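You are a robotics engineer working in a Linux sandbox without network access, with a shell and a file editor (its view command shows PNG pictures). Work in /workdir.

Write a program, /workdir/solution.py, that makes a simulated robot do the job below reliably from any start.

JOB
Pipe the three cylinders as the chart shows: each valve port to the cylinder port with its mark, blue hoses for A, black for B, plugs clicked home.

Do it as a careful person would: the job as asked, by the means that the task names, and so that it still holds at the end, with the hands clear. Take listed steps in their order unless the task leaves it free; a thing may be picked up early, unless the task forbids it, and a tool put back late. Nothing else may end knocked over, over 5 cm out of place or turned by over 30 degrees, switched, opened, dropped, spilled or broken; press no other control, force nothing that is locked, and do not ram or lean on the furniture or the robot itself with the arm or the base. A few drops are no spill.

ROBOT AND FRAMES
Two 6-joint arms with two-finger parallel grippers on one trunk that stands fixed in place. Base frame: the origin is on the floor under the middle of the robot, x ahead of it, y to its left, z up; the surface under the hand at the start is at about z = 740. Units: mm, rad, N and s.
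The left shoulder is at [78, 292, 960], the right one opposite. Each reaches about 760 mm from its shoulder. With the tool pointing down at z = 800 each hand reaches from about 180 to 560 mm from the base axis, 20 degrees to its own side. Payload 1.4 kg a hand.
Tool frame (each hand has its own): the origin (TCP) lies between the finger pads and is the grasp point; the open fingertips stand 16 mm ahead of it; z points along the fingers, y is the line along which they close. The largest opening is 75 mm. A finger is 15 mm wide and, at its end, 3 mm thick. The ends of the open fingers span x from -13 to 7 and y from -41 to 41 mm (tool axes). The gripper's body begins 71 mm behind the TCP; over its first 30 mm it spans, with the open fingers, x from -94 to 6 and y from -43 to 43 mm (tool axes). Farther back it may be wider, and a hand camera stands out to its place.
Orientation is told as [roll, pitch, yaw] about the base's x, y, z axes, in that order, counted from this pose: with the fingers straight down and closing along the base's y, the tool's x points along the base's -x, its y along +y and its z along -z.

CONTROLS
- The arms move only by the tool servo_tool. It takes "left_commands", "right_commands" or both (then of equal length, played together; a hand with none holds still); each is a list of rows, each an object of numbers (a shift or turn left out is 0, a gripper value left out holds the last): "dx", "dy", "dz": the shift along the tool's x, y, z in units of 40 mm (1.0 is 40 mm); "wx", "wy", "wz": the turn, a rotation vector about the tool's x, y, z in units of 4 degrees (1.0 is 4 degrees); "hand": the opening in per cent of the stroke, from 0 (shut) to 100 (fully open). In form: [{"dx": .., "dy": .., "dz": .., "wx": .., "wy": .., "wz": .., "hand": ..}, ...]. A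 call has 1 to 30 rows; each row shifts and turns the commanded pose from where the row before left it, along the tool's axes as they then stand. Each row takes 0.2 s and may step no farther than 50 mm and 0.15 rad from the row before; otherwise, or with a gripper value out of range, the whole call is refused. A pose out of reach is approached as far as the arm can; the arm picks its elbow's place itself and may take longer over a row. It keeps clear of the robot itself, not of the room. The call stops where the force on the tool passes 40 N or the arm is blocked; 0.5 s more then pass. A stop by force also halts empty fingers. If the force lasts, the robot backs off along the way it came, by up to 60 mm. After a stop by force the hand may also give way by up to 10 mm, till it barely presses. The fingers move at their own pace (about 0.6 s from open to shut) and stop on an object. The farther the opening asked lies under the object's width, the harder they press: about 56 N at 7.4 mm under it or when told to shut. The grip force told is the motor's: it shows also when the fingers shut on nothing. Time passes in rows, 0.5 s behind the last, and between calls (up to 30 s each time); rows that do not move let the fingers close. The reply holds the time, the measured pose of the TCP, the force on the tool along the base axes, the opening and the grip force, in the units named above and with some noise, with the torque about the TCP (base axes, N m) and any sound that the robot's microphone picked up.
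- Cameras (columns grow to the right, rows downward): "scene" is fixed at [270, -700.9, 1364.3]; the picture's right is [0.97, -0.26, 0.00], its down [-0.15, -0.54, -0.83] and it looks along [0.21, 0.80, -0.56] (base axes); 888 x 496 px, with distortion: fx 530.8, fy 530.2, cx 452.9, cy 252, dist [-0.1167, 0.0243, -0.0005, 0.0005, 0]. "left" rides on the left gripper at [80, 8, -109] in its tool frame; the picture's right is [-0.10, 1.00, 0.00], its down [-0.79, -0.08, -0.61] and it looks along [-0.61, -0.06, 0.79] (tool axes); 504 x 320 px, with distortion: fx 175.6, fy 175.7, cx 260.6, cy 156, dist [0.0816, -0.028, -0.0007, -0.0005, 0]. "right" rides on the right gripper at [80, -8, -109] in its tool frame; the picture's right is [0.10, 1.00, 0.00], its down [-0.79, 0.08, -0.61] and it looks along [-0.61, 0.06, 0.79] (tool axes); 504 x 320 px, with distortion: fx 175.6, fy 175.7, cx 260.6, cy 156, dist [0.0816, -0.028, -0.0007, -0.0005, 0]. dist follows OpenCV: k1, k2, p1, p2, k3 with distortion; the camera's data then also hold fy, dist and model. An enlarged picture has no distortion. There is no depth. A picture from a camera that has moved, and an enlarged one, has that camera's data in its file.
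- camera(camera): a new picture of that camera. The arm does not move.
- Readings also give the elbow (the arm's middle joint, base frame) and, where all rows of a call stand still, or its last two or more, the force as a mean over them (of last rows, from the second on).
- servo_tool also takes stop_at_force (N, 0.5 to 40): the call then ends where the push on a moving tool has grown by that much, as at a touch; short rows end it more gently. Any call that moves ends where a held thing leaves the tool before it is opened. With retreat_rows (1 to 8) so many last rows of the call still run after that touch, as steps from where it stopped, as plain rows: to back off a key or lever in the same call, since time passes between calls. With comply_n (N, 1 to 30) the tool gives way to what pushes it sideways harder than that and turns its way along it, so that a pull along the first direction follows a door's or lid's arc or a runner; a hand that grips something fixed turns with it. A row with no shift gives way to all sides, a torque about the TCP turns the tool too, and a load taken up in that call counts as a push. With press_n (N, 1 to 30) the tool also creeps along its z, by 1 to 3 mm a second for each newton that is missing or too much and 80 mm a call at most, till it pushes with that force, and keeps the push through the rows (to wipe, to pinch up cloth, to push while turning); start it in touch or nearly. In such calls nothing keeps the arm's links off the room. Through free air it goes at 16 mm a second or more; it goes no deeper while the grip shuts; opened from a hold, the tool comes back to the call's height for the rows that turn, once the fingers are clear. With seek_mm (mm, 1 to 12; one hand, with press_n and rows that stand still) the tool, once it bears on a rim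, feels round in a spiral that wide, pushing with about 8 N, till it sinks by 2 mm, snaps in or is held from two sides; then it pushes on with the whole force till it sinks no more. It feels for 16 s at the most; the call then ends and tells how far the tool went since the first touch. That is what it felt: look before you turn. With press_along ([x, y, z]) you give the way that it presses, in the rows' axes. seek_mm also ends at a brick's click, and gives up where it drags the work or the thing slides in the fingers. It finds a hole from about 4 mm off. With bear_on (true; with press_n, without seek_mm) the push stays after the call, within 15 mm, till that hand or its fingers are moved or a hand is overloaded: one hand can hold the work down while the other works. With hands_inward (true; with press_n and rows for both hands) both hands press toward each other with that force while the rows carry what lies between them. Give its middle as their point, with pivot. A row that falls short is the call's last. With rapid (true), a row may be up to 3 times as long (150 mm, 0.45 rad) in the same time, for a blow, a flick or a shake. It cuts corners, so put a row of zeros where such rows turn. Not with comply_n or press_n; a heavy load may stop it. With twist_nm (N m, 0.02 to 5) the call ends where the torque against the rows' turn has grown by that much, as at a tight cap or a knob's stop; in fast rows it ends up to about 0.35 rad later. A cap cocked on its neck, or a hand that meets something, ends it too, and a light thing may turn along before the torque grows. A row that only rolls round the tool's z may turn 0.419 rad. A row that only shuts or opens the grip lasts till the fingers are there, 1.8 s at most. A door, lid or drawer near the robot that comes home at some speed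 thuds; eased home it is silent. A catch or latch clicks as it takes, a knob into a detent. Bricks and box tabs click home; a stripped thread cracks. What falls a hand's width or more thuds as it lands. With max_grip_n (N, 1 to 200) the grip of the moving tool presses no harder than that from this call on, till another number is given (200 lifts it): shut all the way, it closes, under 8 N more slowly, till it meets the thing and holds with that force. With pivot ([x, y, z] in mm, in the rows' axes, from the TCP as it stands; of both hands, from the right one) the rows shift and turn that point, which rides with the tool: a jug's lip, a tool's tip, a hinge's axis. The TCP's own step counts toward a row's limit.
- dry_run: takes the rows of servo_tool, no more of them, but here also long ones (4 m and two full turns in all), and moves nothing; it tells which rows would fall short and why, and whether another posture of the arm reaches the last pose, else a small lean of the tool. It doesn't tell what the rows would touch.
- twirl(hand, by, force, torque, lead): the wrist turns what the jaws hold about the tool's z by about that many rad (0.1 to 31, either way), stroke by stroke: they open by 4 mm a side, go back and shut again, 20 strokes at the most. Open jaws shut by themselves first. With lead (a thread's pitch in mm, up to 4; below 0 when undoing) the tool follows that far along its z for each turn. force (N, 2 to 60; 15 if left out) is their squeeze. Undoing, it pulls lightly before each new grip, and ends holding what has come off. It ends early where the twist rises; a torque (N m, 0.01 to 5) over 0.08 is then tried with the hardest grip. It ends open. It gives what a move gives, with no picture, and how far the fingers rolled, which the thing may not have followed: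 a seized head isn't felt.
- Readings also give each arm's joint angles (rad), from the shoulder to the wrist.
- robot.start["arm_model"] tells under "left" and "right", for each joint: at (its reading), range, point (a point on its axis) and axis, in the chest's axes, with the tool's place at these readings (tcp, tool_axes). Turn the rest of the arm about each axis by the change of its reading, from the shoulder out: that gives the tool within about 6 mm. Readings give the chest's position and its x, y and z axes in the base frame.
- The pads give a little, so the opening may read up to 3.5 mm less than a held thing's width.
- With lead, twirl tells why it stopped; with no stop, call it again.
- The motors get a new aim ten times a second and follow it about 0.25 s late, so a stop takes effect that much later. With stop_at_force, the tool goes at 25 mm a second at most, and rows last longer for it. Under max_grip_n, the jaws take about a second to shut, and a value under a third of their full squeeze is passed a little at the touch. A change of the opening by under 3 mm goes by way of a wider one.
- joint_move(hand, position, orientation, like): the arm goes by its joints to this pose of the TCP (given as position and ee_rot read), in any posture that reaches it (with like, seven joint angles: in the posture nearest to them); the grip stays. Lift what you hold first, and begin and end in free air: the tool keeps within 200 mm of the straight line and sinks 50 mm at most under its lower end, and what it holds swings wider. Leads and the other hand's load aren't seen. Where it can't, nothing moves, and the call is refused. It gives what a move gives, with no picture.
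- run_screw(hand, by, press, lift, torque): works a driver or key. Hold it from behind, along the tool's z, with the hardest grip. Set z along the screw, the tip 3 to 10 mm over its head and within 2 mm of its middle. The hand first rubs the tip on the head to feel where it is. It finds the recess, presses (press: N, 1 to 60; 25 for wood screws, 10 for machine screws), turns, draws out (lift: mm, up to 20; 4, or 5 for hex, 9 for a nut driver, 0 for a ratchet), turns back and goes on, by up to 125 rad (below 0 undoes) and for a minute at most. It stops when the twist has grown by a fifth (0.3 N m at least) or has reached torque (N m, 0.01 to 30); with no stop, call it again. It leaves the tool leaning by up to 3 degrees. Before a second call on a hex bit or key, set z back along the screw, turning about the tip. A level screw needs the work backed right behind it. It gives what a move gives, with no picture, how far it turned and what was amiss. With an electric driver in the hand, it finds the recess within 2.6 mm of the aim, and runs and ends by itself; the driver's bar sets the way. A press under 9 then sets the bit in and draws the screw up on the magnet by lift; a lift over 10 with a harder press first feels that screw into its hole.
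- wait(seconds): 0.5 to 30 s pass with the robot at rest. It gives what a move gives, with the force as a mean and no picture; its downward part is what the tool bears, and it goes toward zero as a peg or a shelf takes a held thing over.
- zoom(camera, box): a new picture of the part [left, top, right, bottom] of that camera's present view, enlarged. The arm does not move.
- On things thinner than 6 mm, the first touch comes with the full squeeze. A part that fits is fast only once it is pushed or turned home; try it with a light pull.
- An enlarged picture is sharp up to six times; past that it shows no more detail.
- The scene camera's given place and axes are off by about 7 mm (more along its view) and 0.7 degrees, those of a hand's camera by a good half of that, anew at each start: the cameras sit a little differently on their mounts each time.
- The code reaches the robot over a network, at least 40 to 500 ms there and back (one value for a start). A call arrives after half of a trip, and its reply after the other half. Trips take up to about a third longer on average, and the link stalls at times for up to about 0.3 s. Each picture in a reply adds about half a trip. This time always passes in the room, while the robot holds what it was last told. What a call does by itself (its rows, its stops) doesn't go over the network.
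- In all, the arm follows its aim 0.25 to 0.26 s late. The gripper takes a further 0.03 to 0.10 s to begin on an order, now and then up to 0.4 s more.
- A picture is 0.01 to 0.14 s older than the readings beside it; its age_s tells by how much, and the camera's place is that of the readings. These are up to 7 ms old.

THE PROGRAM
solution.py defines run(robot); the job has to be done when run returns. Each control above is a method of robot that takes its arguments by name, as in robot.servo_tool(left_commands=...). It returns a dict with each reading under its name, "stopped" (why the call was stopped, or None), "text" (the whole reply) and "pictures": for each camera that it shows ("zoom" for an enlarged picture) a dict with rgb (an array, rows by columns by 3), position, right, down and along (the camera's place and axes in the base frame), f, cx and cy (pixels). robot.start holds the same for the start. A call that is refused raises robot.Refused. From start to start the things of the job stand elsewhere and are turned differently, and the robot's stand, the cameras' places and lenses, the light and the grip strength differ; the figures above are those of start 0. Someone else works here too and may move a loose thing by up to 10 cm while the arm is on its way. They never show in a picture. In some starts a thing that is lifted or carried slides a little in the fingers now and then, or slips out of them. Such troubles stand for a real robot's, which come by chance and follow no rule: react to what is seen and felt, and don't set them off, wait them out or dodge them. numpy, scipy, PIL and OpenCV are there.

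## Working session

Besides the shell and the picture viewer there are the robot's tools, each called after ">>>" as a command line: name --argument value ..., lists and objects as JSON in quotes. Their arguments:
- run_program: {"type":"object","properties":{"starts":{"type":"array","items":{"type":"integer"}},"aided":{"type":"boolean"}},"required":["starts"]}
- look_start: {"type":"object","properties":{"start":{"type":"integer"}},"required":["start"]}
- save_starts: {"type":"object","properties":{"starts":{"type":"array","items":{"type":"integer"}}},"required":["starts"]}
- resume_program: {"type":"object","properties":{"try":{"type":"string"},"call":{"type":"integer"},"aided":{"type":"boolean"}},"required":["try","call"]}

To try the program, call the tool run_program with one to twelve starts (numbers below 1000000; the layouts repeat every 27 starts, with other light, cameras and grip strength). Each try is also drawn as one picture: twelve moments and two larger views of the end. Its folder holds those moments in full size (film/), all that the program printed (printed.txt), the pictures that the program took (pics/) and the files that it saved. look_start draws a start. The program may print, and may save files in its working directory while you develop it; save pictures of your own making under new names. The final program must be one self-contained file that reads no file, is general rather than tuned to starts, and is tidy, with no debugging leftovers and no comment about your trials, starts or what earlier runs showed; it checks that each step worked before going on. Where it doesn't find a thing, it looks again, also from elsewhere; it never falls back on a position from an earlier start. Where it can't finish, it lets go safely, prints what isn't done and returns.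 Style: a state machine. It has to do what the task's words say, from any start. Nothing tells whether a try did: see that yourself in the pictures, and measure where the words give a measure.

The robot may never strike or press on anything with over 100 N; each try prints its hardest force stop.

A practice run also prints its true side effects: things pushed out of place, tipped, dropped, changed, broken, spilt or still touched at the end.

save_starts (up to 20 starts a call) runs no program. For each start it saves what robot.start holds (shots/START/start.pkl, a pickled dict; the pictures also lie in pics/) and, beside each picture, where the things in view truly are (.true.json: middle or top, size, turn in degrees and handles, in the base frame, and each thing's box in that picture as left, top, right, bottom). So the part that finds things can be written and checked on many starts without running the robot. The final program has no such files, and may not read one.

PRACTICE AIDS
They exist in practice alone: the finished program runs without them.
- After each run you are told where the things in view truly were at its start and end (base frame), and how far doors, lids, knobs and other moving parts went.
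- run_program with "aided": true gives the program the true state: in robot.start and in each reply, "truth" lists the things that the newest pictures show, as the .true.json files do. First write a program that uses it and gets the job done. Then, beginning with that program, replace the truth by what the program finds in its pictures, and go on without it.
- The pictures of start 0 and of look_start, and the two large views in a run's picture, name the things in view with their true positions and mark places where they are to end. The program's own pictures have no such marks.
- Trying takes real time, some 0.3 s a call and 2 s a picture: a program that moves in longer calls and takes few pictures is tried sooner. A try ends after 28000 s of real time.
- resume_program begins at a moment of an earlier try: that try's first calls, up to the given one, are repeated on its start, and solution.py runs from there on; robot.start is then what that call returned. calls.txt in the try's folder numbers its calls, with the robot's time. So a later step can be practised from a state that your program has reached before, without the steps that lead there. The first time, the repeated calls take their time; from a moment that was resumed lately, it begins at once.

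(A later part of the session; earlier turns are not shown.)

```bash
cd /workdir/dev; grep -hE '^TR|^PLAN|Error' ../runs/030*/dev.txt | cut -c1-160; tail -36 ../runs/030*/calls.txt | awk '{printf "%s:%s ",$1,$2}'
```

```text
PLAN 7s left bla(-52,248,93|0.84) sw 0 ln 0 t 30 gc 0.0 -> v1B None c 22 land bla(-105,422,90|0.00) pic 46
TR start 56 top [-54.2 247.7  94.3] [-10 -29  95] [   9 -424    8] [   0. -224.   36.] 95.0
TR hang 65 top [-101.2  533.1  509.9] [-12  -4 467] [12  7 76] [ -1.   1. 281.] 486.0
TR hang 66 top [-101.2  533.1  509.9] [-10  -2 486] [-11  -4 467] [ 29 -29  78] [  7. -15. 282.] 486.0
TR hang 67 top [-101.2  533.1  509.9] [-10  -2 486] [-12  -4 472] [ 31 -59  81] [  7. -28. 283.] 486.0
TR hang 68 top [-101.2  533.1  509.9] [-10  -3 486] [-12  -4 472] [ 16 -66  81] [  1. -32. 283.] 486.0
TR hang 69 top [-101.2  533.1  509.9] [-10  -3 486] [-11  -4 477] [ -9 -52  78] [-10. -25. 282.] 486.0
TR hang 70 top [-101.2  533.1  509.9] [-10  -3 486] [-38 -19  81] [-38 -19  77] [-23. -11. 281.] 486.0
TR hang 71 top [-101.2  533.1  509.9] [-10  -3 486] [-12  -4 472] [-55  16  78] [-31.   5. 282.] 486.0
TR hang 72 top [-101.2  533.1  509.9] [-10  -2 486] [-12  -3 472] [-57  45  81] [-32.  18. 283.] 486.0
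TR hang 73 top [-101.2  533.1  509.9] [-10  -2 486] [-12  -3 472] [-41  53  81] [-25.  21. 283.] 486.0
TR hang 74 top [-101.2  533.1  509.9] [-10  -2 486] [-12  -3 467] [-16  39  78] [-13.  15. 282.] 486.0
TR hang5 76 top [-101.2  533.1  509.9] [-10  -2 487] [-22 -31  83] [-22 -31  78] [-16. -16. 282.] 487.0
TR hang5 77 top [-101.2  533.1  509.9] [-10  -2 487] [-42 -11  83] [-42 -10  78] [-25.  -7. 283.] 487.0
TR hang5 78 top [-101.2  533.1  509.9] [-10  -2 487] [-12  -3 473] [-52  12  84] [-52  12  79] [-29.   3. 283.] 487.0
TR hang5 79 top [-101.2  533.1  509.9] [-10  -2 487] [-12  -3 473] [-47  29  80] [-27.  11. 283.] 487.0
TR set 81 top [-102.7  532.5  459.9] [-11  -3 436] [-30 -38 162] [-31 -36 138] [-23. -22. 233.] 436.0
TR set 82 top [-102.7  532.5  459.9] [-11  -3 436] [-30 -38 162] [-31 -36 138] [-23. -22. 233.] 436.0
TR set 83 top [-102.7  532.5  459.9] [-11  -3 436] [-30 -38 162] [-31 -36 138] [-23. -22. 233.] 436.0
TR set 84 top [-102.7  532.5  459.9] [-11  -3 436] [-30 -38 162] [-31 -36 138] [-23. -22. 233.] 436.0
TR arc 86 top [-109.3  332.2  468.5] [-12  -3 447] [-13  -3 433] [-11  64  44] [-12.  21. 243.] 447.0
TR arc 87 top [-109.3  332.2  468.5] [-12  -3 447] [-13  -3 433] [-11  64  44] [-12.  21. 243.] 447.0
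TR arc 89 top [-102.5  232.2  417.9] [-21  11 401] [-32 164  30] [-45.  78. 211.] 401.0
TR arc 90 top [-102.5  232.2  417.9] [-21  10 400] [-27 161  30] [-40.  72. 208.] 400.0
TR arc 92 top [-105.2  112.2  318.7] [-14  15 307] [ -6 266   8] [-13. 123. 136.] 307.0
TR arc 93 top [-105.2  112.2  318.7] [-14  15 307] [ -6 266   8] [-13. 123. 136.] 307.0
TR arc 95 top [-108.9   13.3  167.7] [-17  17 160] [ -3 365   8] [-18. 176.  48.] 160.0
TR arc 96 top [-108.9   13.3  167.7] [-17  17 160] [ -3 365   8] [-18. 176.  48.] 160.0
61:104.0 62:105.4 63:106.8 64:108.2 65:108.2 66:108.3 67:108.5 68:108.6 69:108.7 70:108.8 71:109.0 72:109.1 73:109.2 74:109.3 75:115.0 76:115.0 77:115.2 78:115.3 79:115.4 80:120.8 81:120.8 82:121.0 83:121.1 84:121.2 85:125.3 86:125.3 87:125.5 88:128.5 89:128.6 90:128.7 91:132.2 92:132.2 93:132.4 94:136.2 95:136.3 96:136.4 
```

```bash
cd /workdir; ls; ls dev dev/src; wc -l dev/src/*; cat dev/build.py
```

```text
dev
pics
runs
shots
solution.py
start0
v
dev:
ba.py
ba2.py
ba3.py
base0.py
base1.py
build.py
dv.py
ed.py
exp1.py
fake.py
fm.py
fv.py
gs.py
held_data.py
hooks.py
hv.py
ins.py
kf.py
kf2.py
kf3.py
kin.py
ld.py
lg
lib.py
lim.py
lv.py
mont.py
mv.py
one.py
pl.py
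pre_ins.py
probe.py
r1.py
r2.py
rv.py
sc.py
scene.py
src
src_bak1
src_bak2
src_bak3
src_bak4
src_bak5
st.py
sv.py
t1.py
t10.py
t11.py
t12.py
t13.py
t14.py
t15.py
t16.py
t17.py
t18.py
t19.py
t2.py
t20.py
t21.py
t22.py
t23.py
t24.py
t25.py
t26.py
t27.py
t28.py
t29.py
t3.py
t30.py
t31.py
t32.py
t33.py
t34.py
t35.py
t36.py
t37.py
t38.py
t39.py
t4.py
t40.py
t41.py
t42.py
t43.py
t44.py
t45.py
t46.py
t47.py
t48.py
t5.py
t6.py
t7.py
t8.py
t9.py

dev/src:
a_geom.py
b_arm.py
c_see.py
d_rig.py
e_table.py
e_zplug.py
f_plan.py
g_job.py
   96 dev/src/a_geom.py
  235 dev/src/b_arm.py
  205 dev/src/c_see.py
  155 dev/src/d_rig.py
  306 dev/src/e_table.py
  120 dev/src/e_zplug.py
  356 dev/src/f_plan.py
  410 dev/src/g_job.py
 1883 total
import sys,glob
src=''.join(open(f).read() for f in sorted(glob.glob('/workdir/dev/src/*.py')))
open('/workdir/dev/lib.py','w').write(src)
if len(sys.argv)>1:
    extra=''.join(open('/workdir/dev/'+f+'.py').read() for f in sys.argv[1:] if f!='final')
    open('/workdir/solution.py','w').write(src+extra)
```

```bash
cd /workdir/dev; cat src/a_geom.py src/b_arm.py
```

```text
"""Pipes three cylinders to a valve block with six push-in hoses.

Places are given in the rig's frame: its origin lies on the table under the middle of the
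valve block's face, x runs into the ports, y to the left and z up. Lengths are in mm.
"""
from dataclasses import dataclass, replace
from functools import lru_cache
from itertools import combinations, takewhile

import cv2
import numpy as np
from scipy.ndimage import map_coordinates
from scipy.spatial.transform import Rotation

X, Y, Z = np.eye(3)
TOOL_DOWN = np.diag([-1.0, 1.0, -1.0])


# ---------------------------------------------------------------- geometry

def rotation(vector):
    return cv2.Rodrigues(np.asarray(vector, float))[0]


def rotation_vector(matrix):
    return cv2.Rodrigues(np.ascontiguousarray(matrix))[0].ravel()


def frame(place=(0, 0, 0), axes=np.eye(3)):
    pose = np.eye(4)
    pose[:3, :3], pose[:3, 3] = axes, place
    return pose


def level_frame(place, heading):
    return frame(place, rotation(Z * heading))


def inverse(pose):
    return frame(-pose[:3, 3] @ pose[:3, :3], pose[:3, :3].T)


def carried(pose, points):
    return np.asarray(points, float) @ pose[:3, :3].T + pose[:3, 3]


def shifted(pose, shift):
    return frame(pose[:3, 3] + shift, pose[:3, :3])


def twist_frame(twist, centre):
    """The motion that turns by twist[3:] about centre and shifts by twist[:3]."""
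    turn = rotation(twist[3:])
    return frame(centre - turn @ centre + twist[:3], turn)


def twist_between(start, end):
    return np.r_[end[:3, 3] - start[:3, 3], rotation_vector(end[:3, :3] @ start[:3, :3].T)]


def unrolled(pose, like):
    """The pose, rolled about its x axis until it lies as much like the other as it can."""
    relative = pose[:3, :3].T @ like[:3, :3]
    return pose @ frame(axes=rotation(X * np.arctan2(relative[2, 1], relative[1, 1])))


def spread(shift, degrees):
    """The covariance of a twist with these standard deviations."""
    return np.diag(np.r_[np.ones(3) * shift, np.ones(3) * np.radians(degrees)] ** 2)


def unit(vectors):
    return vectors / (np.linalg.norm(vectors, axis=-1, keepdims=True) + 1e-12)


def grid(*axes):
    return np.stack(np.meshgrid(*axes), -1).reshape(-1, len(axes))


def distances_along(points):
    return np.r_[0, np.cumsum(np.linalg.norm(np.diff(points, axis=0), axis=1))]


def wrapped(angle):
    return (angle + np.pi) % (2 * np.pi) - np.pi


def tool_axes(heading, tilt):
    """Fingers down, then tilted forward, then turned to the heading."""
    return rotation(Z * heading) @ rotation(-Y * tilt) @ TOOL_DOWN


class Trouble(Exception):
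    """A step that cannot be carried out as things stand."""


# ---------------------------------------------------------------- arms

JOINTS = [0, 1, 3, 4, 5, 6]
STIFFNESS = np.array([80.0, 80.0, 80.0, 10.0, 10.0, 10.0])
FRICTION_LAG = np.radians([0.45, 1.05, 0.9, 0.85, 0.6, 0.6])
MAX_DROOP = np.radians([2.5, 2.5, 2.5, 7, 7, 3])
MAX_SHORTFALL = 32.0
READY_POSTURE = np.array([0.0, 0.6, 1.6, 0.5, np.pi / 2, 0.0])
JOINT_MARGIN = np.array([[0.1, 0.1, 0.7, 0.1, 0.15, 0.07], [0.1, 0.1, 0.25, 0.1, 0.15, 0.07]])
STROKE = 75.0
OFFSETS, SAG, MOUNT = slice(4, 10), slice(10, 16), slice(16, 22)


class Chain:
    """An arm's kinematics in the base frame, as its readings tell them."""

    def __init__(self, model, chest):
        self.zero = np.array(model['at'])[JOINTS]
        self.low, self.high = np.array(model['range'])[JOINTS].T
        self.points = np.array(model['point'])[JOINTS] + chest
        self.axes = unit(np.array(model['axis'])[JOINTS])
        axes = Rotation.from_matrix(np.array(model['tool_axes']).T).as_matrix()
        self.tool = frame(np.array(model['tcp']) + chest, axes)
        self.ready = self.forward(READY_POSTURE)
        self.start_levers = self.jacobian(self.zero)[1][:3]

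    def forward(self, joints):
        """The tool's pose, with each joint's axis and a point on it."""
        turn, shift, axes, points = np.eye(3), np.zeros(3), [], []
        for axis, point, angle in zip(self.axes, self.points, joints - self.zero):
            axes.append(turn @ axis)
            points.append(turn @ point + shift)
            turn = turn @ rotation(axis * angle)
            shift = points[-1] - turn @ point
        return frame(shift, turn) @ self.tool, np.array(axes), np.array(points)

    def jacobian(self, joints, point=None):
        pose, axes, points = self.forward(joints)
        point = pose[:3, 3] if point is None else point
        return pose, np.vstack([np.cross(axes, point - points).T, axes.T])

    def weight_torques(self, joints):
        """Roughly the torque (N m) that the arm's weight puts on each joint."""
        pose, axes, points = self.forward(joints)
        centres = np.array([(points[1] + points[2]) / 2, (points[2] + points[3]) / 2,
                            (points[3] + points[4]) / 2, points[4], carried(pose, [-44, 0, -100])])
        borne = np.triu(np.ones((6, 6)))[:, 1:] * [1.2, 1.0, 0.45, 0.4, 0.7]
        levers = borne @ centres - borne.sum(1)[:, None] * points
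        return (np.cross(levers, -Z) * axes).sum(1) * 9.81e-3

    def seed(self, goal):
        """Joint angles that face the goal, as a start for the inverse kinematics."""
        pose, axes, points = self.ready
        wrist, ready_wrist = (carried(p, [0, 0, -170]) - points[0] for p in (goal, pose))
        swing = np.arctan2(wrist[1], wrist[0]) - np.arctan2(ready_wrist[1], ready_wrist[0])
        roll = np.arctan2(goal[1, 1], goal[0, 1]) - np.arctan2(pose[1, 1], pose[0, 1]) - swing
        joints = READY_POSTURE.copy()
        joints[0] += wrapped(swing) * np.sign(axes[0, 2])
        joints[5] += wrapped(roll) * np.sign(axes[5, 2])
        return joints

    def backward(self, goal, joints):
        """The joint angles near the given ones that reach the goal, or None."""
        scale = np.array([1, 1, 1, 200, 200, 200.0])
        for _ in range(30):
            pose, jacobian = self.jacobian(joints)
            error, jacobian = twist_between(pose, goal) * scale, jacobian * scale[:, None]
            if np.linalg.norm(error) < 0.02:
                return joints
            step = np.linalg.solve(jacobian.T @ jacobian + 25 * np.eye(6), jacobian.T @ error)
            joints = joints + step * min(1.0, 0.4 / np.abs(step).max())
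        return None

    def allows(self, joints, margin):
        return np.all(np.array([joints - self.low, self.high - joints]) > margin)


class Arm:
    """One arm: where it truly is, by the calibration, and moves that allow for its soft joints."""

    def __init__(self, robot, side):
        self.robot, self.side, self.calibration = robot, side, Calibration()
        self.sign = 1 if side == 'left' else -1
        self.correction, self.sounds, self.towing = np.eye(4), '', False
        self.chain = Chain(robot.start['arm_model'][side], np.array(robot.start['chest position']))
        self.read(robot.start)
        self.aim, self.aim_known = self.reading, False
        self.lag, self.droop = FRICTION_LAG.copy(), np.zeros(6)
        self.mount = inverse(self.reading) @ camera_pose(robot.start['pictures'][side])

    def read(self, reply):
        axes = Rotation.from_euler('xyz', reply[self.side + '_ee_rot']).as_matrix() @ TOOL_DOWN
        self.reading = frame(reply[self.side + '_position'], axes)
        self.angles = reply[self.side + '_joint angles']
        self.joints = self.joints_at(self.reading)
        self.opening = reply[self.side + '_finger_gap']
        self.sounds += str(reply.get('heard', ''))

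    def joints_at(self, reading):
        told = np.array(self.angles)[JOINTS]
        joints = self.chain.backward(reading, told)
        return told if joints is None else joints

    def true_joints(self, joints):
        values = self.calibration.values
        return joints + values[OFFSETS] + values[SAG] * self.chain.weight_torques(joints)

    def rig(self):
        """The rig's pose in the frame of this arm's kinematics, corrected by the last look from nearby."""
        values = self.calibration.values
        return level_frame(values[:3] + self.chain.start_levers @ values[OFFSETS], values[3]) @ self.correction

    def pose(self, joints=None):
        """The tool's true pose in the rig's frame."""
        joints = self.joints if joints is None else joints
        return inverse(self.rig()) @ self.chain.forward(self.true_joints(joints))[0]

    def true_mount(self):
        return twist_frame(self.calibration.values[MOUNT], np.zeros(3)) @ self.mount

    def camera(self, joints=None):
        return self.pose(joints) @ self.true_mount()

    def solve(self, pose, near=None, margin=JOINT_MARGIN):
        """The joint readings at which the tool truly has this pose, or None if out of reach."""
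        goal = self.rig() @ pose
        true = self.chain.backward(goal, self.chain.seed(goal) if near is None else near)
        if true is None:
            return None
        joints = 2 * true - self.true_joints(true)
        joints = joints + true - self.true_joints(joints)
        return joints if self.chain.allows(joints, margin) else None

    def play(self, aims, opening=None):
        """Sends the motors through these joint angles. False if the robot stopped on the way."""
        rows = []
        for joints in aims:
            pose = self.chain.forward(np.clip(joints, self.chain.low + 0.01, self.chain.high - 0.01))[0]
            shift = pose[:3, 3] - self.aim[:3, 3]
            turn = rotation_vector(self.aim[:3, :3].T @ pose[:3, :3])
            count = int(max(np.linalg.norm(shift) / 48, np.linalg.norm(turn) / 0.145)) + 1
            for k in range(count):
                axes = self.aim[:3, :3] @ rotation(turn * k / count)
                values = np.r_[shift @ axes / 40, np.degrees(turn) / 4] / count
                rows.append(dict(zip(('dx', 'dy', 'dz', 'wx', 'wy', 'wz'), values.tolist())))
            self.aim = pose
        if opening is not None:
            rows[0]['hand'] = 100 * opening / STROKE
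        return self.send(rows)

    def send(self, rows):
        for first in range(0, len(rows), 30):
            reply = self.robot.servo_tool(**{self.side + '_commands': rows[first:first + 30]})
            self.read(reply)
            if reply['stopped'] or 'out of reach' in reply['text']:
                self.aim, self.aim_known = self.reading, False
                return False
        return True

    def take_up_aim(self):
        """In free air: makes the commanded pose a known one again, as after a stop."""
        if not self.aim_known:
            aim = self.reading
            turn = Rotation.from_matrix(aim[:3, :3] @ TOOL_DOWN).as_euler('xyz')
            self.read(self.robot.joint_move(hand=self.side, position=aim[:3, 3].tolist(),
                                            orientation=turn.tolist(), like=list(self.angles)))
            self.aim, self.aim_known = aim, True

    def path(self, poses, step):
        """Joint angles along straight legs through the poses, slowing down at the end."""
        path = [self.joints]
        for goal in poses:
            first, last = path[-1], self.solve(goal, margin=0.03)
            if last is None:
                raise Trouble(f'a place is out of the {self.side} arm\'s reach')
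            start = self.pose(first)
            twist = twist_between(start, goal)
            count = int(max(np.linalg.norm(twist[:3]) / step, np.linalg.norm(twist[3:]) / 0.12,
                            np.abs(last - first).max() / 0.14)) + 1
            shares = np.arange(1, count + 1) / count
            if goal is poses[-1] and np.linalg.norm(twist[:3]) / count > 10:
                shares = np.r_[shares[:-1], 1 - 0.45 / count, 1 - 0.15 / count, 1]
            leg = [first]
            for share in shares[:-1]:
                between = twist_frame(twist * share, start[:3, 3]) @ start
                leg.append(self.solve(between, leg[-1], margin=0.03))
                if leg[-1] is None:
                    break
            if leg[-1] is None or np.abs(leg[-1] - last).max() > 0.4:
                leg = [first] + [first + (last - first) * share for share in shares[:-1]]
            path += leg[1:] + [last]

    def move(self, *poses, step=35.0, opening=None, learn=True):
        """Goes through the poses, each joint led by as much as friction holds it back. With a hose
        in tow it goes a short way at a time. False if the arm is stopped or held back."""
        path = self.path(poses, min(step, 18) if self.towing else step)
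        earlier = path[np.maximum(np.arange(1, len(path)) - 2, 0)]
        steps = np.diff(path, axis=0)
        ways = np.clip((steps + 0.3 * (path[1:] - earlier)) / np.radians(0.1), -1, 1)
        ways = np.vstack([0.8 * ways[0], ways, ways[-1]])
        path = np.vstack([path, path[-1]])
        for part in np.array_split(np.arange(len(path)), max(len(path) // 4, 1) if self.towing and step > 10 else 1):
            if not self.play(path[part] + self.droop + self.lag * ways[part], opening):
                return False
            if np.linalg.norm((self.pose() - self.pose(path[part[-1]]))[:3, 3]) > MAX_SHORTFALL:
                self.ease()
                return False
        if learn and self.aim_known:
            way = ways[-1] * (np.abs(ways[-1]) == 1)
            miss = (path[-1] - self.joints) * np.abs(way)
            self.droop = np.clip(self.droop + 0.6 * miss, -MAX_DROOP, MAX_DROOP)
            self.lag = np.clip(self.lag + 0.17 * np.clip(miss, -0.015, 0.015) * way, 0.5 * FRICTION_LAG, 1.7 * FRICTION_LAG)
        return True

    def push(self, pose, direction, forces, opening=None):
        """Holds the pose while it pushes along the direction with each of the forces (N) in turn."""
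        joints = self.solve(pose, self.joints, margin=0.0)
        if joints is None:
            raise Trouble(f'the {self.side} arm is at a joint limit')
        jacobian = self.chain.jacobian(joints)[1]
        torques = jacobian[:3].T @ (self.rig()[:3, :3] @ direction) / 1000
        ways = np.clip(np.linalg.solve(jacobian, np.r_[direction, 0, 0, 0]) / 5e-4, -1, 1)
        return self.play([joints + self.droop + self.lag * ways * np.sign(force) + torques * force / STIFFNESS
                          for force in forces], opening)

    def ease(self):
        """Lets the joints rest where they are."""
        self.droop = np.clip(self.droop, -FRICTION_LAG / 2, FRICTION_LAG / 2)
        self.play([self.joints + self.droop])

    def set_fingers(self, opening):
        self.send([{'hand': 100 * opening / STROKE}, {'dx': 0.0}])
```

```bash
cd /workdir/dev; cat src/c_see.py src/d_rig.py
```

```text
# ---------------------------------------------------------------- pictures and edge models

NOT_BLUE, LIGHT, NOT_RED, ANY_CHANGE = range(4)


def camera_pose(picture):
    axes = np.array([picture['right'], picture['down'], picture['along']]).T
    return frame(picture['position'], Rotation.from_matrix(axes).as_matrix())


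class View:
    """How a hand's camera maps points to pixels, and which pixels the gripper hides."""

    def __init__(self, arm, data=None):
        data = data or arm.robot.start['pictures'][arm.side]
        self.focal = np.array([data['f'], data.get('fy', data['f'])])
        self.middle = np.array([data['cx'], data['cy']]) - 0.5
        self.dist = data.get('dist', np.zeros(5))
        self.hidden = np.zeros(data['rgb'].shape[:2], np.uint8)
        self.size = np.array(self.hidden.shape[::-1])
        for part in gripper_outline(arm.opening):
            self.hide(carried(inverse(arm.true_mount()), part))

    def pixels(self, points):
        """Where points, given in the camera's frame, show."""
        depth = np.maximum(points[..., 2], 1.0)
        x, y = points[..., 0] / depth, points[..., 1] / depth
        k1, k2, p1, p2 = self.dist[:4]
        if not k1:
            return np.stack([x, y], -1) * self.focal + self.middle
        square = np.minimum(x * x + y * y, 3.2)
        gain = 1 + k1 * square + k2 * square * square
        bent = [x * gain + 2 * p1 * x * y + p2 * (square + 2 * x * x),
                y * gain + 2 * p2 * x * y + p1 * (square + 2 * y * y)]
        return np.stack(bent, -1) * self.focal + self.middle

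    def hide(self, corners):
        outline = np.clip(self.pixels(corners), -5000, 5000).astype(np.int32)
        cv2.fillConvexPoly(self.hidden, cv2.convexHull(outline), 1)

    def shows(self, pixels, border=3):
        inside = np.all((pixels >= border) & (pixels <= self.size - 1 - border), -1)
        column, row = np.moveaxis(np.clip(pixels, 0, self.size - 1).astype(int), -1, 0)
        return inside & (self.hidden[row, column] == 0)


class Picture(View):
    """A picture from a hand's camera, whole or an enlarged part of it."""

    def __init__(self, arm, box=None):
        if box is None:
            data = arm.robot.camera(camera=arm.side)['pictures'][arm.side]
        else:
            data = arm.robot.zoom(camera=arm.side, box=[int(v) for v in box])['pictures']['zoom']
        super().__init__(arm, data)
        self.rgb, self.blurs = np.asarray(data['rgb'], np.float32), {}
        self.joints = arm.joints_at(camera_pose(data) @ inverse(arm.mount))
        red, green, blue = cv2.split(cv2.GaussianBlur(self.rgb, (0, 0), 0.6))
        self.channels = np.dstack([250 * (red - blue) / (red + blue + 80), 0.7 * red + 0.3 * green, green - red])

    def blurred(self, sigma):
        level = round(4 * np.log2(sigma))
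        if level not in self.blurs:
            self.blurs[level] = cv2.GaussianBlur(self.channels, (0, 0), 2 ** (level / 4))
        return self.blurs[level]


def close_up(arm, point, times):
    """A picture of what lies round a point of the rig's frame, enlarged so many times."""
    view = View(arm)
    part = view.size / times
    corner = np.clip(view.pixels(carried(inverse(arm.camera()), point)) - part / 2, 0, view.size - part)
    return Picture(arm, np.r_[corner, corner + part])


def gripper_outline(opening):
    """Convex parts, in the tool's frame, that cover what the camera sees of the gripper."""
    finger = np.array([(9, -1, 19), (9, 5, 19), (-4, -1, 19), (-20, -1, -3), (9, -1, -60), (9, 32, -60),
                       (9, 32, -71), (-60, -1, -36), (-60, 20, -50)], float) + Y * opening / 2
    body = [(x, y, z) for x in (9, -94) for y in (-50, 50) for z in (-52, -110)]
    return finger, finger * [1, -1, 1], np.array(body, float)


def rises(channels, pixels, half, which):
    """How much the chosen channel rises from half a step before each pixel to half a step behind it."""
    outer, inner = (cv2.remap(channels, (pixels + side * half).astype(np.float32), None, cv2.INTER_LINEAR,
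                              borderMode=cv2.BORDER_REPLICATE) for side in (1, -1))
    change = np.dstack([outer - inner, 0.7 * np.linalg.norm(outer - inner, axis=-1)])
    return np.take_along_axis(change, which.astype(int)[..., None], -1)[..., 0]


class Edges:
    """Points on a thing's edges. Each has a tangent, a normal that points to the side where its
    channel is higher, the way its face looks, a weight and how far (mm) it may be searched for."""

    def __init__(self, tolerance=0.3, rows=np.zeros((0, 15))):
        self.tolerance, self.rows = tolerance, rows

    def only(self, chosen):
        return Edges(self.tolerance, self.rows[chosen])

    def add(self, point, tangent, normal, facing, channel, weight, reach):
        self.rows = np.vstack([self.rows, np.r_[point, unit(tangent), unit(normal), facing, channel, weight, reach]])

    def line(self, start, end, normal, facing, channel, count, weight=1.0, reach=9.0):
        for share in (np.arange(count) + 0.5) / count:
            self.add(start + (end - start) * share, end - start, normal, facing, channel, weight, reach)

    def rectangle(self, centre, across, up, facing, channel):
        for out, along, count in ((across, up, 3), (-across, up, 3), (up, across, 4), (-up, across, 4)):
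            self.line(centre + out - 0.85 * along, centre + out + 0.85 * along, out, facing, channel, count)

    def circle(self, centre, across, up, radius, channel, count, sense=1, weight=1.0, reach=9.0):
        for angle in np.arange(count) * 2 * np.pi / count:
            out = across * np.cos(angle) + up * np.sin(angle)
            facing = np.cross(across, up)
            self.add(centre + radius * out, np.cross(facing, out), sense * out, facing, channel, weight, reach)

    def in_view(self, picture, seen):
        """The rows that show if the thing has the pose `seen` in the camera's frame, with their
        pixels, their normals in the picture and the pixels that a millimetre spans there."""
        points, tangents, normals, facings = np.split(self.rows[:, :12], 4, axis=1)
        local = carried(seen, points)
        pixels = picture.pixels(local)
        along = picture.pixels(carried(seen, points + 0.1 * tangents)) - pixels
        across = unit(along[:, ::-1] * [1, -1])
        width = 10 * ((picture.pixels(carried(seen, points + 0.1 * normals)) - pixels) * across).sum(1)
        scale = picture.focal[0] / np.linalg.norm(local, axis=1)
        good = picture.shows(pixels) & (((facings @ seen[:3, :3].T) * local).sum(1) <= 0)
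        good &= (np.abs(width) > 0.2 * scale) & (np.abs(width) * self.rows[:, 14] > 3) & (local[:, 2] > 20)
        return self.rows[good], pixels[good], (across * np.sign(width)[:, None])[good], scale[good]

    def match(self, picture, seen, radius):
        """Searches across each edge for it: the rows in view, their normals, the pixels found,
        whether one was found, and the pixels that a millimetre spans."""
        rows, pixels, normals, scale = self.in_view(picture, seen)
        if not len(rows):
            return rows, normals, pixels, np.zeros(0, bool), scale
        shares = np.linspace(-1, 1, 25)
        span = np.maximum(np.minimum(radius, rows[:, 14]) * scale, 2.0)
        probes = pixels[:, None] + normals[:, None] * (shares * span[:, None])[..., None]
        half = (normals * np.clip(0.22 * scale, 0.7, 1.6)[:, None])[:, None]
        rise = rises(picture.channels, probes, half, rows[:, 12:13])
        best = (rise * (1 - 0.4 * shares ** 2)).argmax(1)
        peak = rise[np.arange(len(best)), best]
        near = np.abs(shares - shares[best][:, None]) * span[:, None] < np.maximum(2.5, 0.6 * scale)[:, None]
        mass = np.maximum(rise - 0.6 * peak[:, None], 0) * near
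        offset = (mass * shares).sum(1) / (mass.sum(1) + 1e-9) * span
        return rows, normals, pixels + normals * offset[:, None], (best > 0) & (best < 24) & (peak > 5), scale

    def fit(self, pictures, seen, centre, covariance, radii):
        """Pulls the pose onto the pictures' edges, held back by its covariance (of a twist about
        centre, in the thing's frame). Returns the pose, the information that the edges gave,
        the number of edge points in view and the share of them that agree."""
        total, firmness = np.zeros(6), np.linalg.inv(covariance)
        for radius in radii:
            matches = [(picture, *self.match(picture, seen, radius)) for picture in pictures]
            for _ in range(3):
                information, pull, agreeing = np.zeros((6, 6)), np.zeros(6), 0
                for picture, rows, normals, found, good, scale in matches:
                    points, noise = rows[:, :3], np.hypot(0.6, self.tolerance * scale)
                    across = [(picture.pixels(carried(seen, points + 0.1 * d)) * normals).sum(1)
                              for d in (np.zeros(3), X, Y, Z)]
                    miss = (found * normals).sum(1) - across[0]
                    slope = 10 * (np.array(across[1:]) - across[0]).T
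                    slope = np.c_[slope, np.cross(points - centre, slope)]
                    lenience = np.maximum(noise, radius * scale / 3)
                    weight = good * (rows[:, 13] / noise) ** 2 / (1 + (miss / lenience) ** 2)
                    information += slope.T @ (slope * weight[:, None])
                    pull += slope.T @ (weight * miss)
                    agreeing += (good & (np.abs(miss) < 1.3 * noise)).sum()
                step = np.linalg.solve(information + firmness, pull - firmness @ total)
                seen, total = seen @ twist_frame(step, centre), total + step
        count = sum(len(match[1]) for match in matches)
        return seen, information, count, agreeing / max(count, 1)

    def scores(self, picture, seen, centre, twists, blur):
        """How well the blurred picture agrees with the edges, for each twist of the pose."""
        rows, _, normals, scale = self.in_view(picture, seen)
        wide = rows[:, 14] >= min(blur, 9)
        rows, normals, scale = rows[wide], normals[wide], scale[wide]
        if not len(rows):
            return np.zeros(len(twists))
        channels = picture.blurred(0.6 * blur * np.median(scale))
        turns = Rotation.from_rotvec(twists[:, 3:]).as_matrix()
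        points = (rows[:, :3] - centre) @ turns.transpose(0, 2, 1) + centre + twists[:, None, :3]
        pixels = picture.pixels(carried(seen, points))
        half = normals * np.maximum(blur * scale, 1.2)[:, None]
        rise = rises(channels, pixels, half, rows[None, :, 12])
        return (np.clip(rise, -10, 25) * picture.shows(pixels, 0)) @ rows[:, 13]

    def strength(self, picture, seen, blur):
        return self.scores(picture, seen, np.zeros(3), np.zeros((1, 6)), blur)[0] / self.rows[:, 13].sum()

    def search(self, picture, seen, centre, covariance, blurs, random):
        """Closes in on the best pose by drawing ever narrower samples of twists."""
        mean = np.zeros(6)
        for blur in blurs:
            twists = random.multivariate_normal(np.zeros(6), covariance, 300)
            scores = self.scores(picture, seen @ twist_frame(mean, centre), centre, twists, blur)
            best = twists[np.argsort(-scores)[:24]]
            mean, covariance = mean + best[:8].mean(0), 1.5 * np.cov(best.T)
        return seen @ twist_frame(mean, centre)


# ---------------------------------------------------------------- the rig and the calibration

FITTING = 12.0
COLOURS = {'A': 'blue', 'B': 'black'}
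PORT_FACES = {('valve', mark): np.array([0, (2.5 - k) * 38, 50.0])
              for k, mark in enumerate(('1A', '1B', '2A', '2B', '3A', '3B'))}
PORT_FACES.update({('cylinder', mark): np.array(place, float) for mark, place in (
    ('1A', (0, 200, 50)), ('1B', (0, 344, 50)), ('2A', (50, 72, 128)), ('2B', (50, -72, 128)),
    ('3A', (0, -200, 50)), ('3B', (0, -344, 50)))})
PORTS = {port: face - X * FITTING for port, face in PORT_FACES.items()}


def other_port(port):
    return 'cylinder' if port[0] == 'valve' else 'valve', port[1]


def colour_of(port):
    return COLOURS[port[1][1]]


def add_rings(edges, port):
    edges.circle(PORTS[port], Z, Y, 3.8, LIGHT, 12, reach=2.0)
    edges.circle(PORTS[port], Z, Y, 4.9, LIGHT, 12, sense=-1, reach=2.0)
    if port[1].endswith('A'):
        edges.circle(PORTS[port], Z, Y, 7.9, NOT_BLUE, 12)
    return edges


def rig_edges(plugged=()):
    """The labels, port rings, cylinder caps, base plate and buttons."""
    edges = Edges()
    for port, face in PORT_FACES.items():
        blue, valve, top = port[1].endswith('A'), port[0] == 'valve', face + 25.4 * Z
        if blue or valve:
            channel = NOT_BLUE if blue else LIGHT
            edges.rectangle(face + 17.2 * Z, 12.05 * Y, 6.7 * Z, -X, channel)
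            edges.rectangle(top + 12.1 * X, 12.15 * Y, 8.5 * X, Z, channel)
        if port not in plugged:
            add_rings(edges, port)
        if not valve:
            for side in (Y, -Y):
                corner = top + 13.9 * side - 3 * Z
                edges.line(corner, corner - 32 * Z, side, -side, LIGHT, 5, 0.5)
                edges.line(corner + 34 * X, corner + 34 * X - 32 * Z, side, side, LIGHT, 5, 0.3)
            edges.line(top + 34 * X - 10 * Y, top + 34 * X + 10 * Y, X, Z, LIGHT, 4, 0.5)
    front, back = np.array([1.7, 0, 1.25]), np.array([103.7, 0, 10.9])
    edges.line(front - 434 * Y, front + 434 * Y, -Z, -X, NOT_BLUE, 70, 0.6)
    for side in (Y, -Y):
        end = back + 439 * side
        edges.line(back + 125 * side, end - 5 * side, X, Z, NOT_BLUE, 20, 0.5)
        edges.line(end - 4 * X, end - 100 * X, side, Z, NOT_BLUE, 8, 0.7)
    for across in (-94.1, -18.1, 57.9):
        edges.circle(np.array([38, across, 94.5]), X, Y, 4.1, NOT_RED, 8)
    return edges


def finger_edges(opening):
    edges = Edges()
    for side in (1, -1):
        root, tip, heel, toe, inner, outer = (
            np.array([x, side * (opening / 2 + y), z]) for x, y, z in (
                (7, 6.83, -14), (7, 1.7, 14), (-33, 0.35, -20), (-6, -0.8, 11), (7, 0.5, 12.45), (7, 2.5, 12.45)))
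        edges.line(tip, root, side * Y, X, LIGHT, 10)
        edges.line(toe, heel, -side * Y, -side * Y, LIGHT, 10)
        edges.line(inner, outer, Z, X, LIGHT, 2)
    return edges


class Calibration:
    """The rig's place and an arm's joint offsets, sag and camera mount, from views of the rig."""

    VIEW_NOISE = spread(0.7, 0.2)

    def __init__(self):
        self.expected = np.r_[490, -20, 740, 0, np.zeros(6), 0, 0.0007, 0.0012, 0.007, 0.03, 0, np.zeros(6)]
        self.deviation = np.r_[35, 70, 6, 0.04, 0.02, 0.02, 0.02, 0.07, 0.04, 0.04,
                               0.001, 0.001, 0.001, 0.005, 0.012, 0.001, [3.0] * 3, [0.008] * 3]
        self.values, self.covariance = self.expected.copy(), np.diag(self.deviation ** 2)
        self.views = []

    def expect(self, part, values, deviation):
        """Before the first view: what is known of a part of the values from elsewhere."""
        self.expected[part], self.deviation[part] = values, deviation
        self.values, self.covariance = self.expected.copy(), np.diag(self.deviation ** 2)

    def predict(self, arm, joints):
        """The camera's pose in the rig's frame, and its twist for each of the values."""
        tool, rig = arm.pose(joints), arm.rig()
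        camera, to_rig = tool @ arm.true_mount(), rig[:3, :3].T
        by_joint = np.kron(np.eye(2), to_rig) @ arm.chain.jacobian(
            arm.true_joints(joints), carried(rig, camera[:3, 3]))[1]
        slope = np.zeros((6, len(self.values)))
        slope[:3, :3], slope[:, 3] = -to_rig, -np.r_[np.cross(Z, camera[:3, 3]), Z]
        slope[:, OFFSETS], slope[:, SAG] = by_joint, by_joint * arm.chain.weight_torques(joints)
        slope[:3, OFFSETS] -= to_rig @ arm.chain.start_levers
        slope[:, MOUNT] = np.kron(np.eye(2), tool[:3, :3])
        slope[:3, MOUNT][:, 3:] = np.cross(tool[:3, :3].T, camera[:3, 3] - tool[:3, 3]).T
        return camera, slope

    def doubt(self, slope):
        return slope @ self.covariance @ slope.T + self.VIEW_NOISE

    def add(self, arm, joints, camera, information):
        information = np.linalg.solve(np.eye(6) + information @ self.VIEW_NOISE, information)
        self.views.append((joints, camera, information))
        for _ in range(3 if len(self.views) < 8 else 1):
            normal = np.diag(self.deviation ** -2.0)
            pull = normal @ (self.expected - self.values)
            for joints, camera, information in self.views:
                predicted, slope = self.predict(arm, joints)
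                miss = twist_between(predicted, camera)
                weight = information / max(1.0, miss @ information @ miss / 20)
                normal, pull = normal + slope.T @ weight @ slope, pull + slope.T @ weight @ miss
            self.covariance = np.linalg.inv(normal)
            self.values = self.values + self.covariance @ pull


def find_fingers(arm, picture, random):
    """Pins the camera's mount down by where the open fingers show. False if they are not made out."""
    picture.hidden[:] = 0
    edges, doubt = finger_edges(arm.opening), spread(3, 0.05)
    starts = [edges.search(picture, inverse(arm.mount), np.zeros(3), doubt, (3, 2.5, 2, 1.5, 1.5), random)
              for _ in range(4)]
    fits = [edges.fit([picture], start, np.zeros(3), doubt, (3, 2, 1.5, 1.5)) for start in starts]
    seen, _, _, share = max(fits, key=lambda fit: fit[3])
    if share >= 0.6:
        arm.calibration.expect(slice(MOUNT.start, MOUNT.start + 3), -(arm.mount @ seen)[:3, 3], 0.6)
    return share >= 0.6


def locate(arm, pictures, edges, random, learn=True, least=50):
    """Finds the camera's pose from the rig's edges in pictures taken at one pose, and corrects the
    arm by it. False if the rig is not made out, or shows fewer than the least edge points."""
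    calibration, first, arm.correction = arm.calibration, pictures[0], np.eye(4)
    camera, slope = calibration.predict(arm, first.joints)
    doubt, centre, seen = calibration.doubt(slope), camera[:3, 3], inverse(camera)
    blur = np.sqrt(np.trace(doubt[:3, :3]) + np.trace(doubt[3:, 3:]) * np.linalg.norm(centre[::2]) ** 2)
    fits = [edges.fit(pictures, seen, centre, 2 * doubt, (5, 3, 2, 1.2))]
    if fits[0][3] < 0.7 and (blur > 12 or fits[0][2] > 0.8 * least):
        starts = [edges.search(first, seen, centre, 5 * doubt, (6, 5, 4, 3, 2.5, 2), random) for _ in range(2)]
        if blur > 12:
            twists = random.multivariate_normal(np.zeros(6), 1.5 * doubt, 6000)
            scores = np.concatenate([edges.scores(first, seen, centre, part, 10) for part in np.split(twists, 6)])
            starts += [edges.search(first, seen @ twist_frame(twist, centre), centre, spread(6, 1.3),
                                    (9, 7, 6, 5, 4, 3, 2.5, 2), random) for twist in twists[np.argsort(-scores)[:8]]]
        fits += [edges.fit(pictures, start, inverse(start)[:3, 3], 2 * doubt, (5, 3, 2, 1.2)) for start in starts]
    seen, information, count, share = max(fits, key=lambda fit: fit[2] * fit[3])
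    if count < least or share < (0.6 if blur > 12 else 0.5):
        return False
    if learn:
        calibration.add(arm, first.joints, inverse(seen), information)
    arm.correction = arm.camera(first.joints) @ seen
    return True
```

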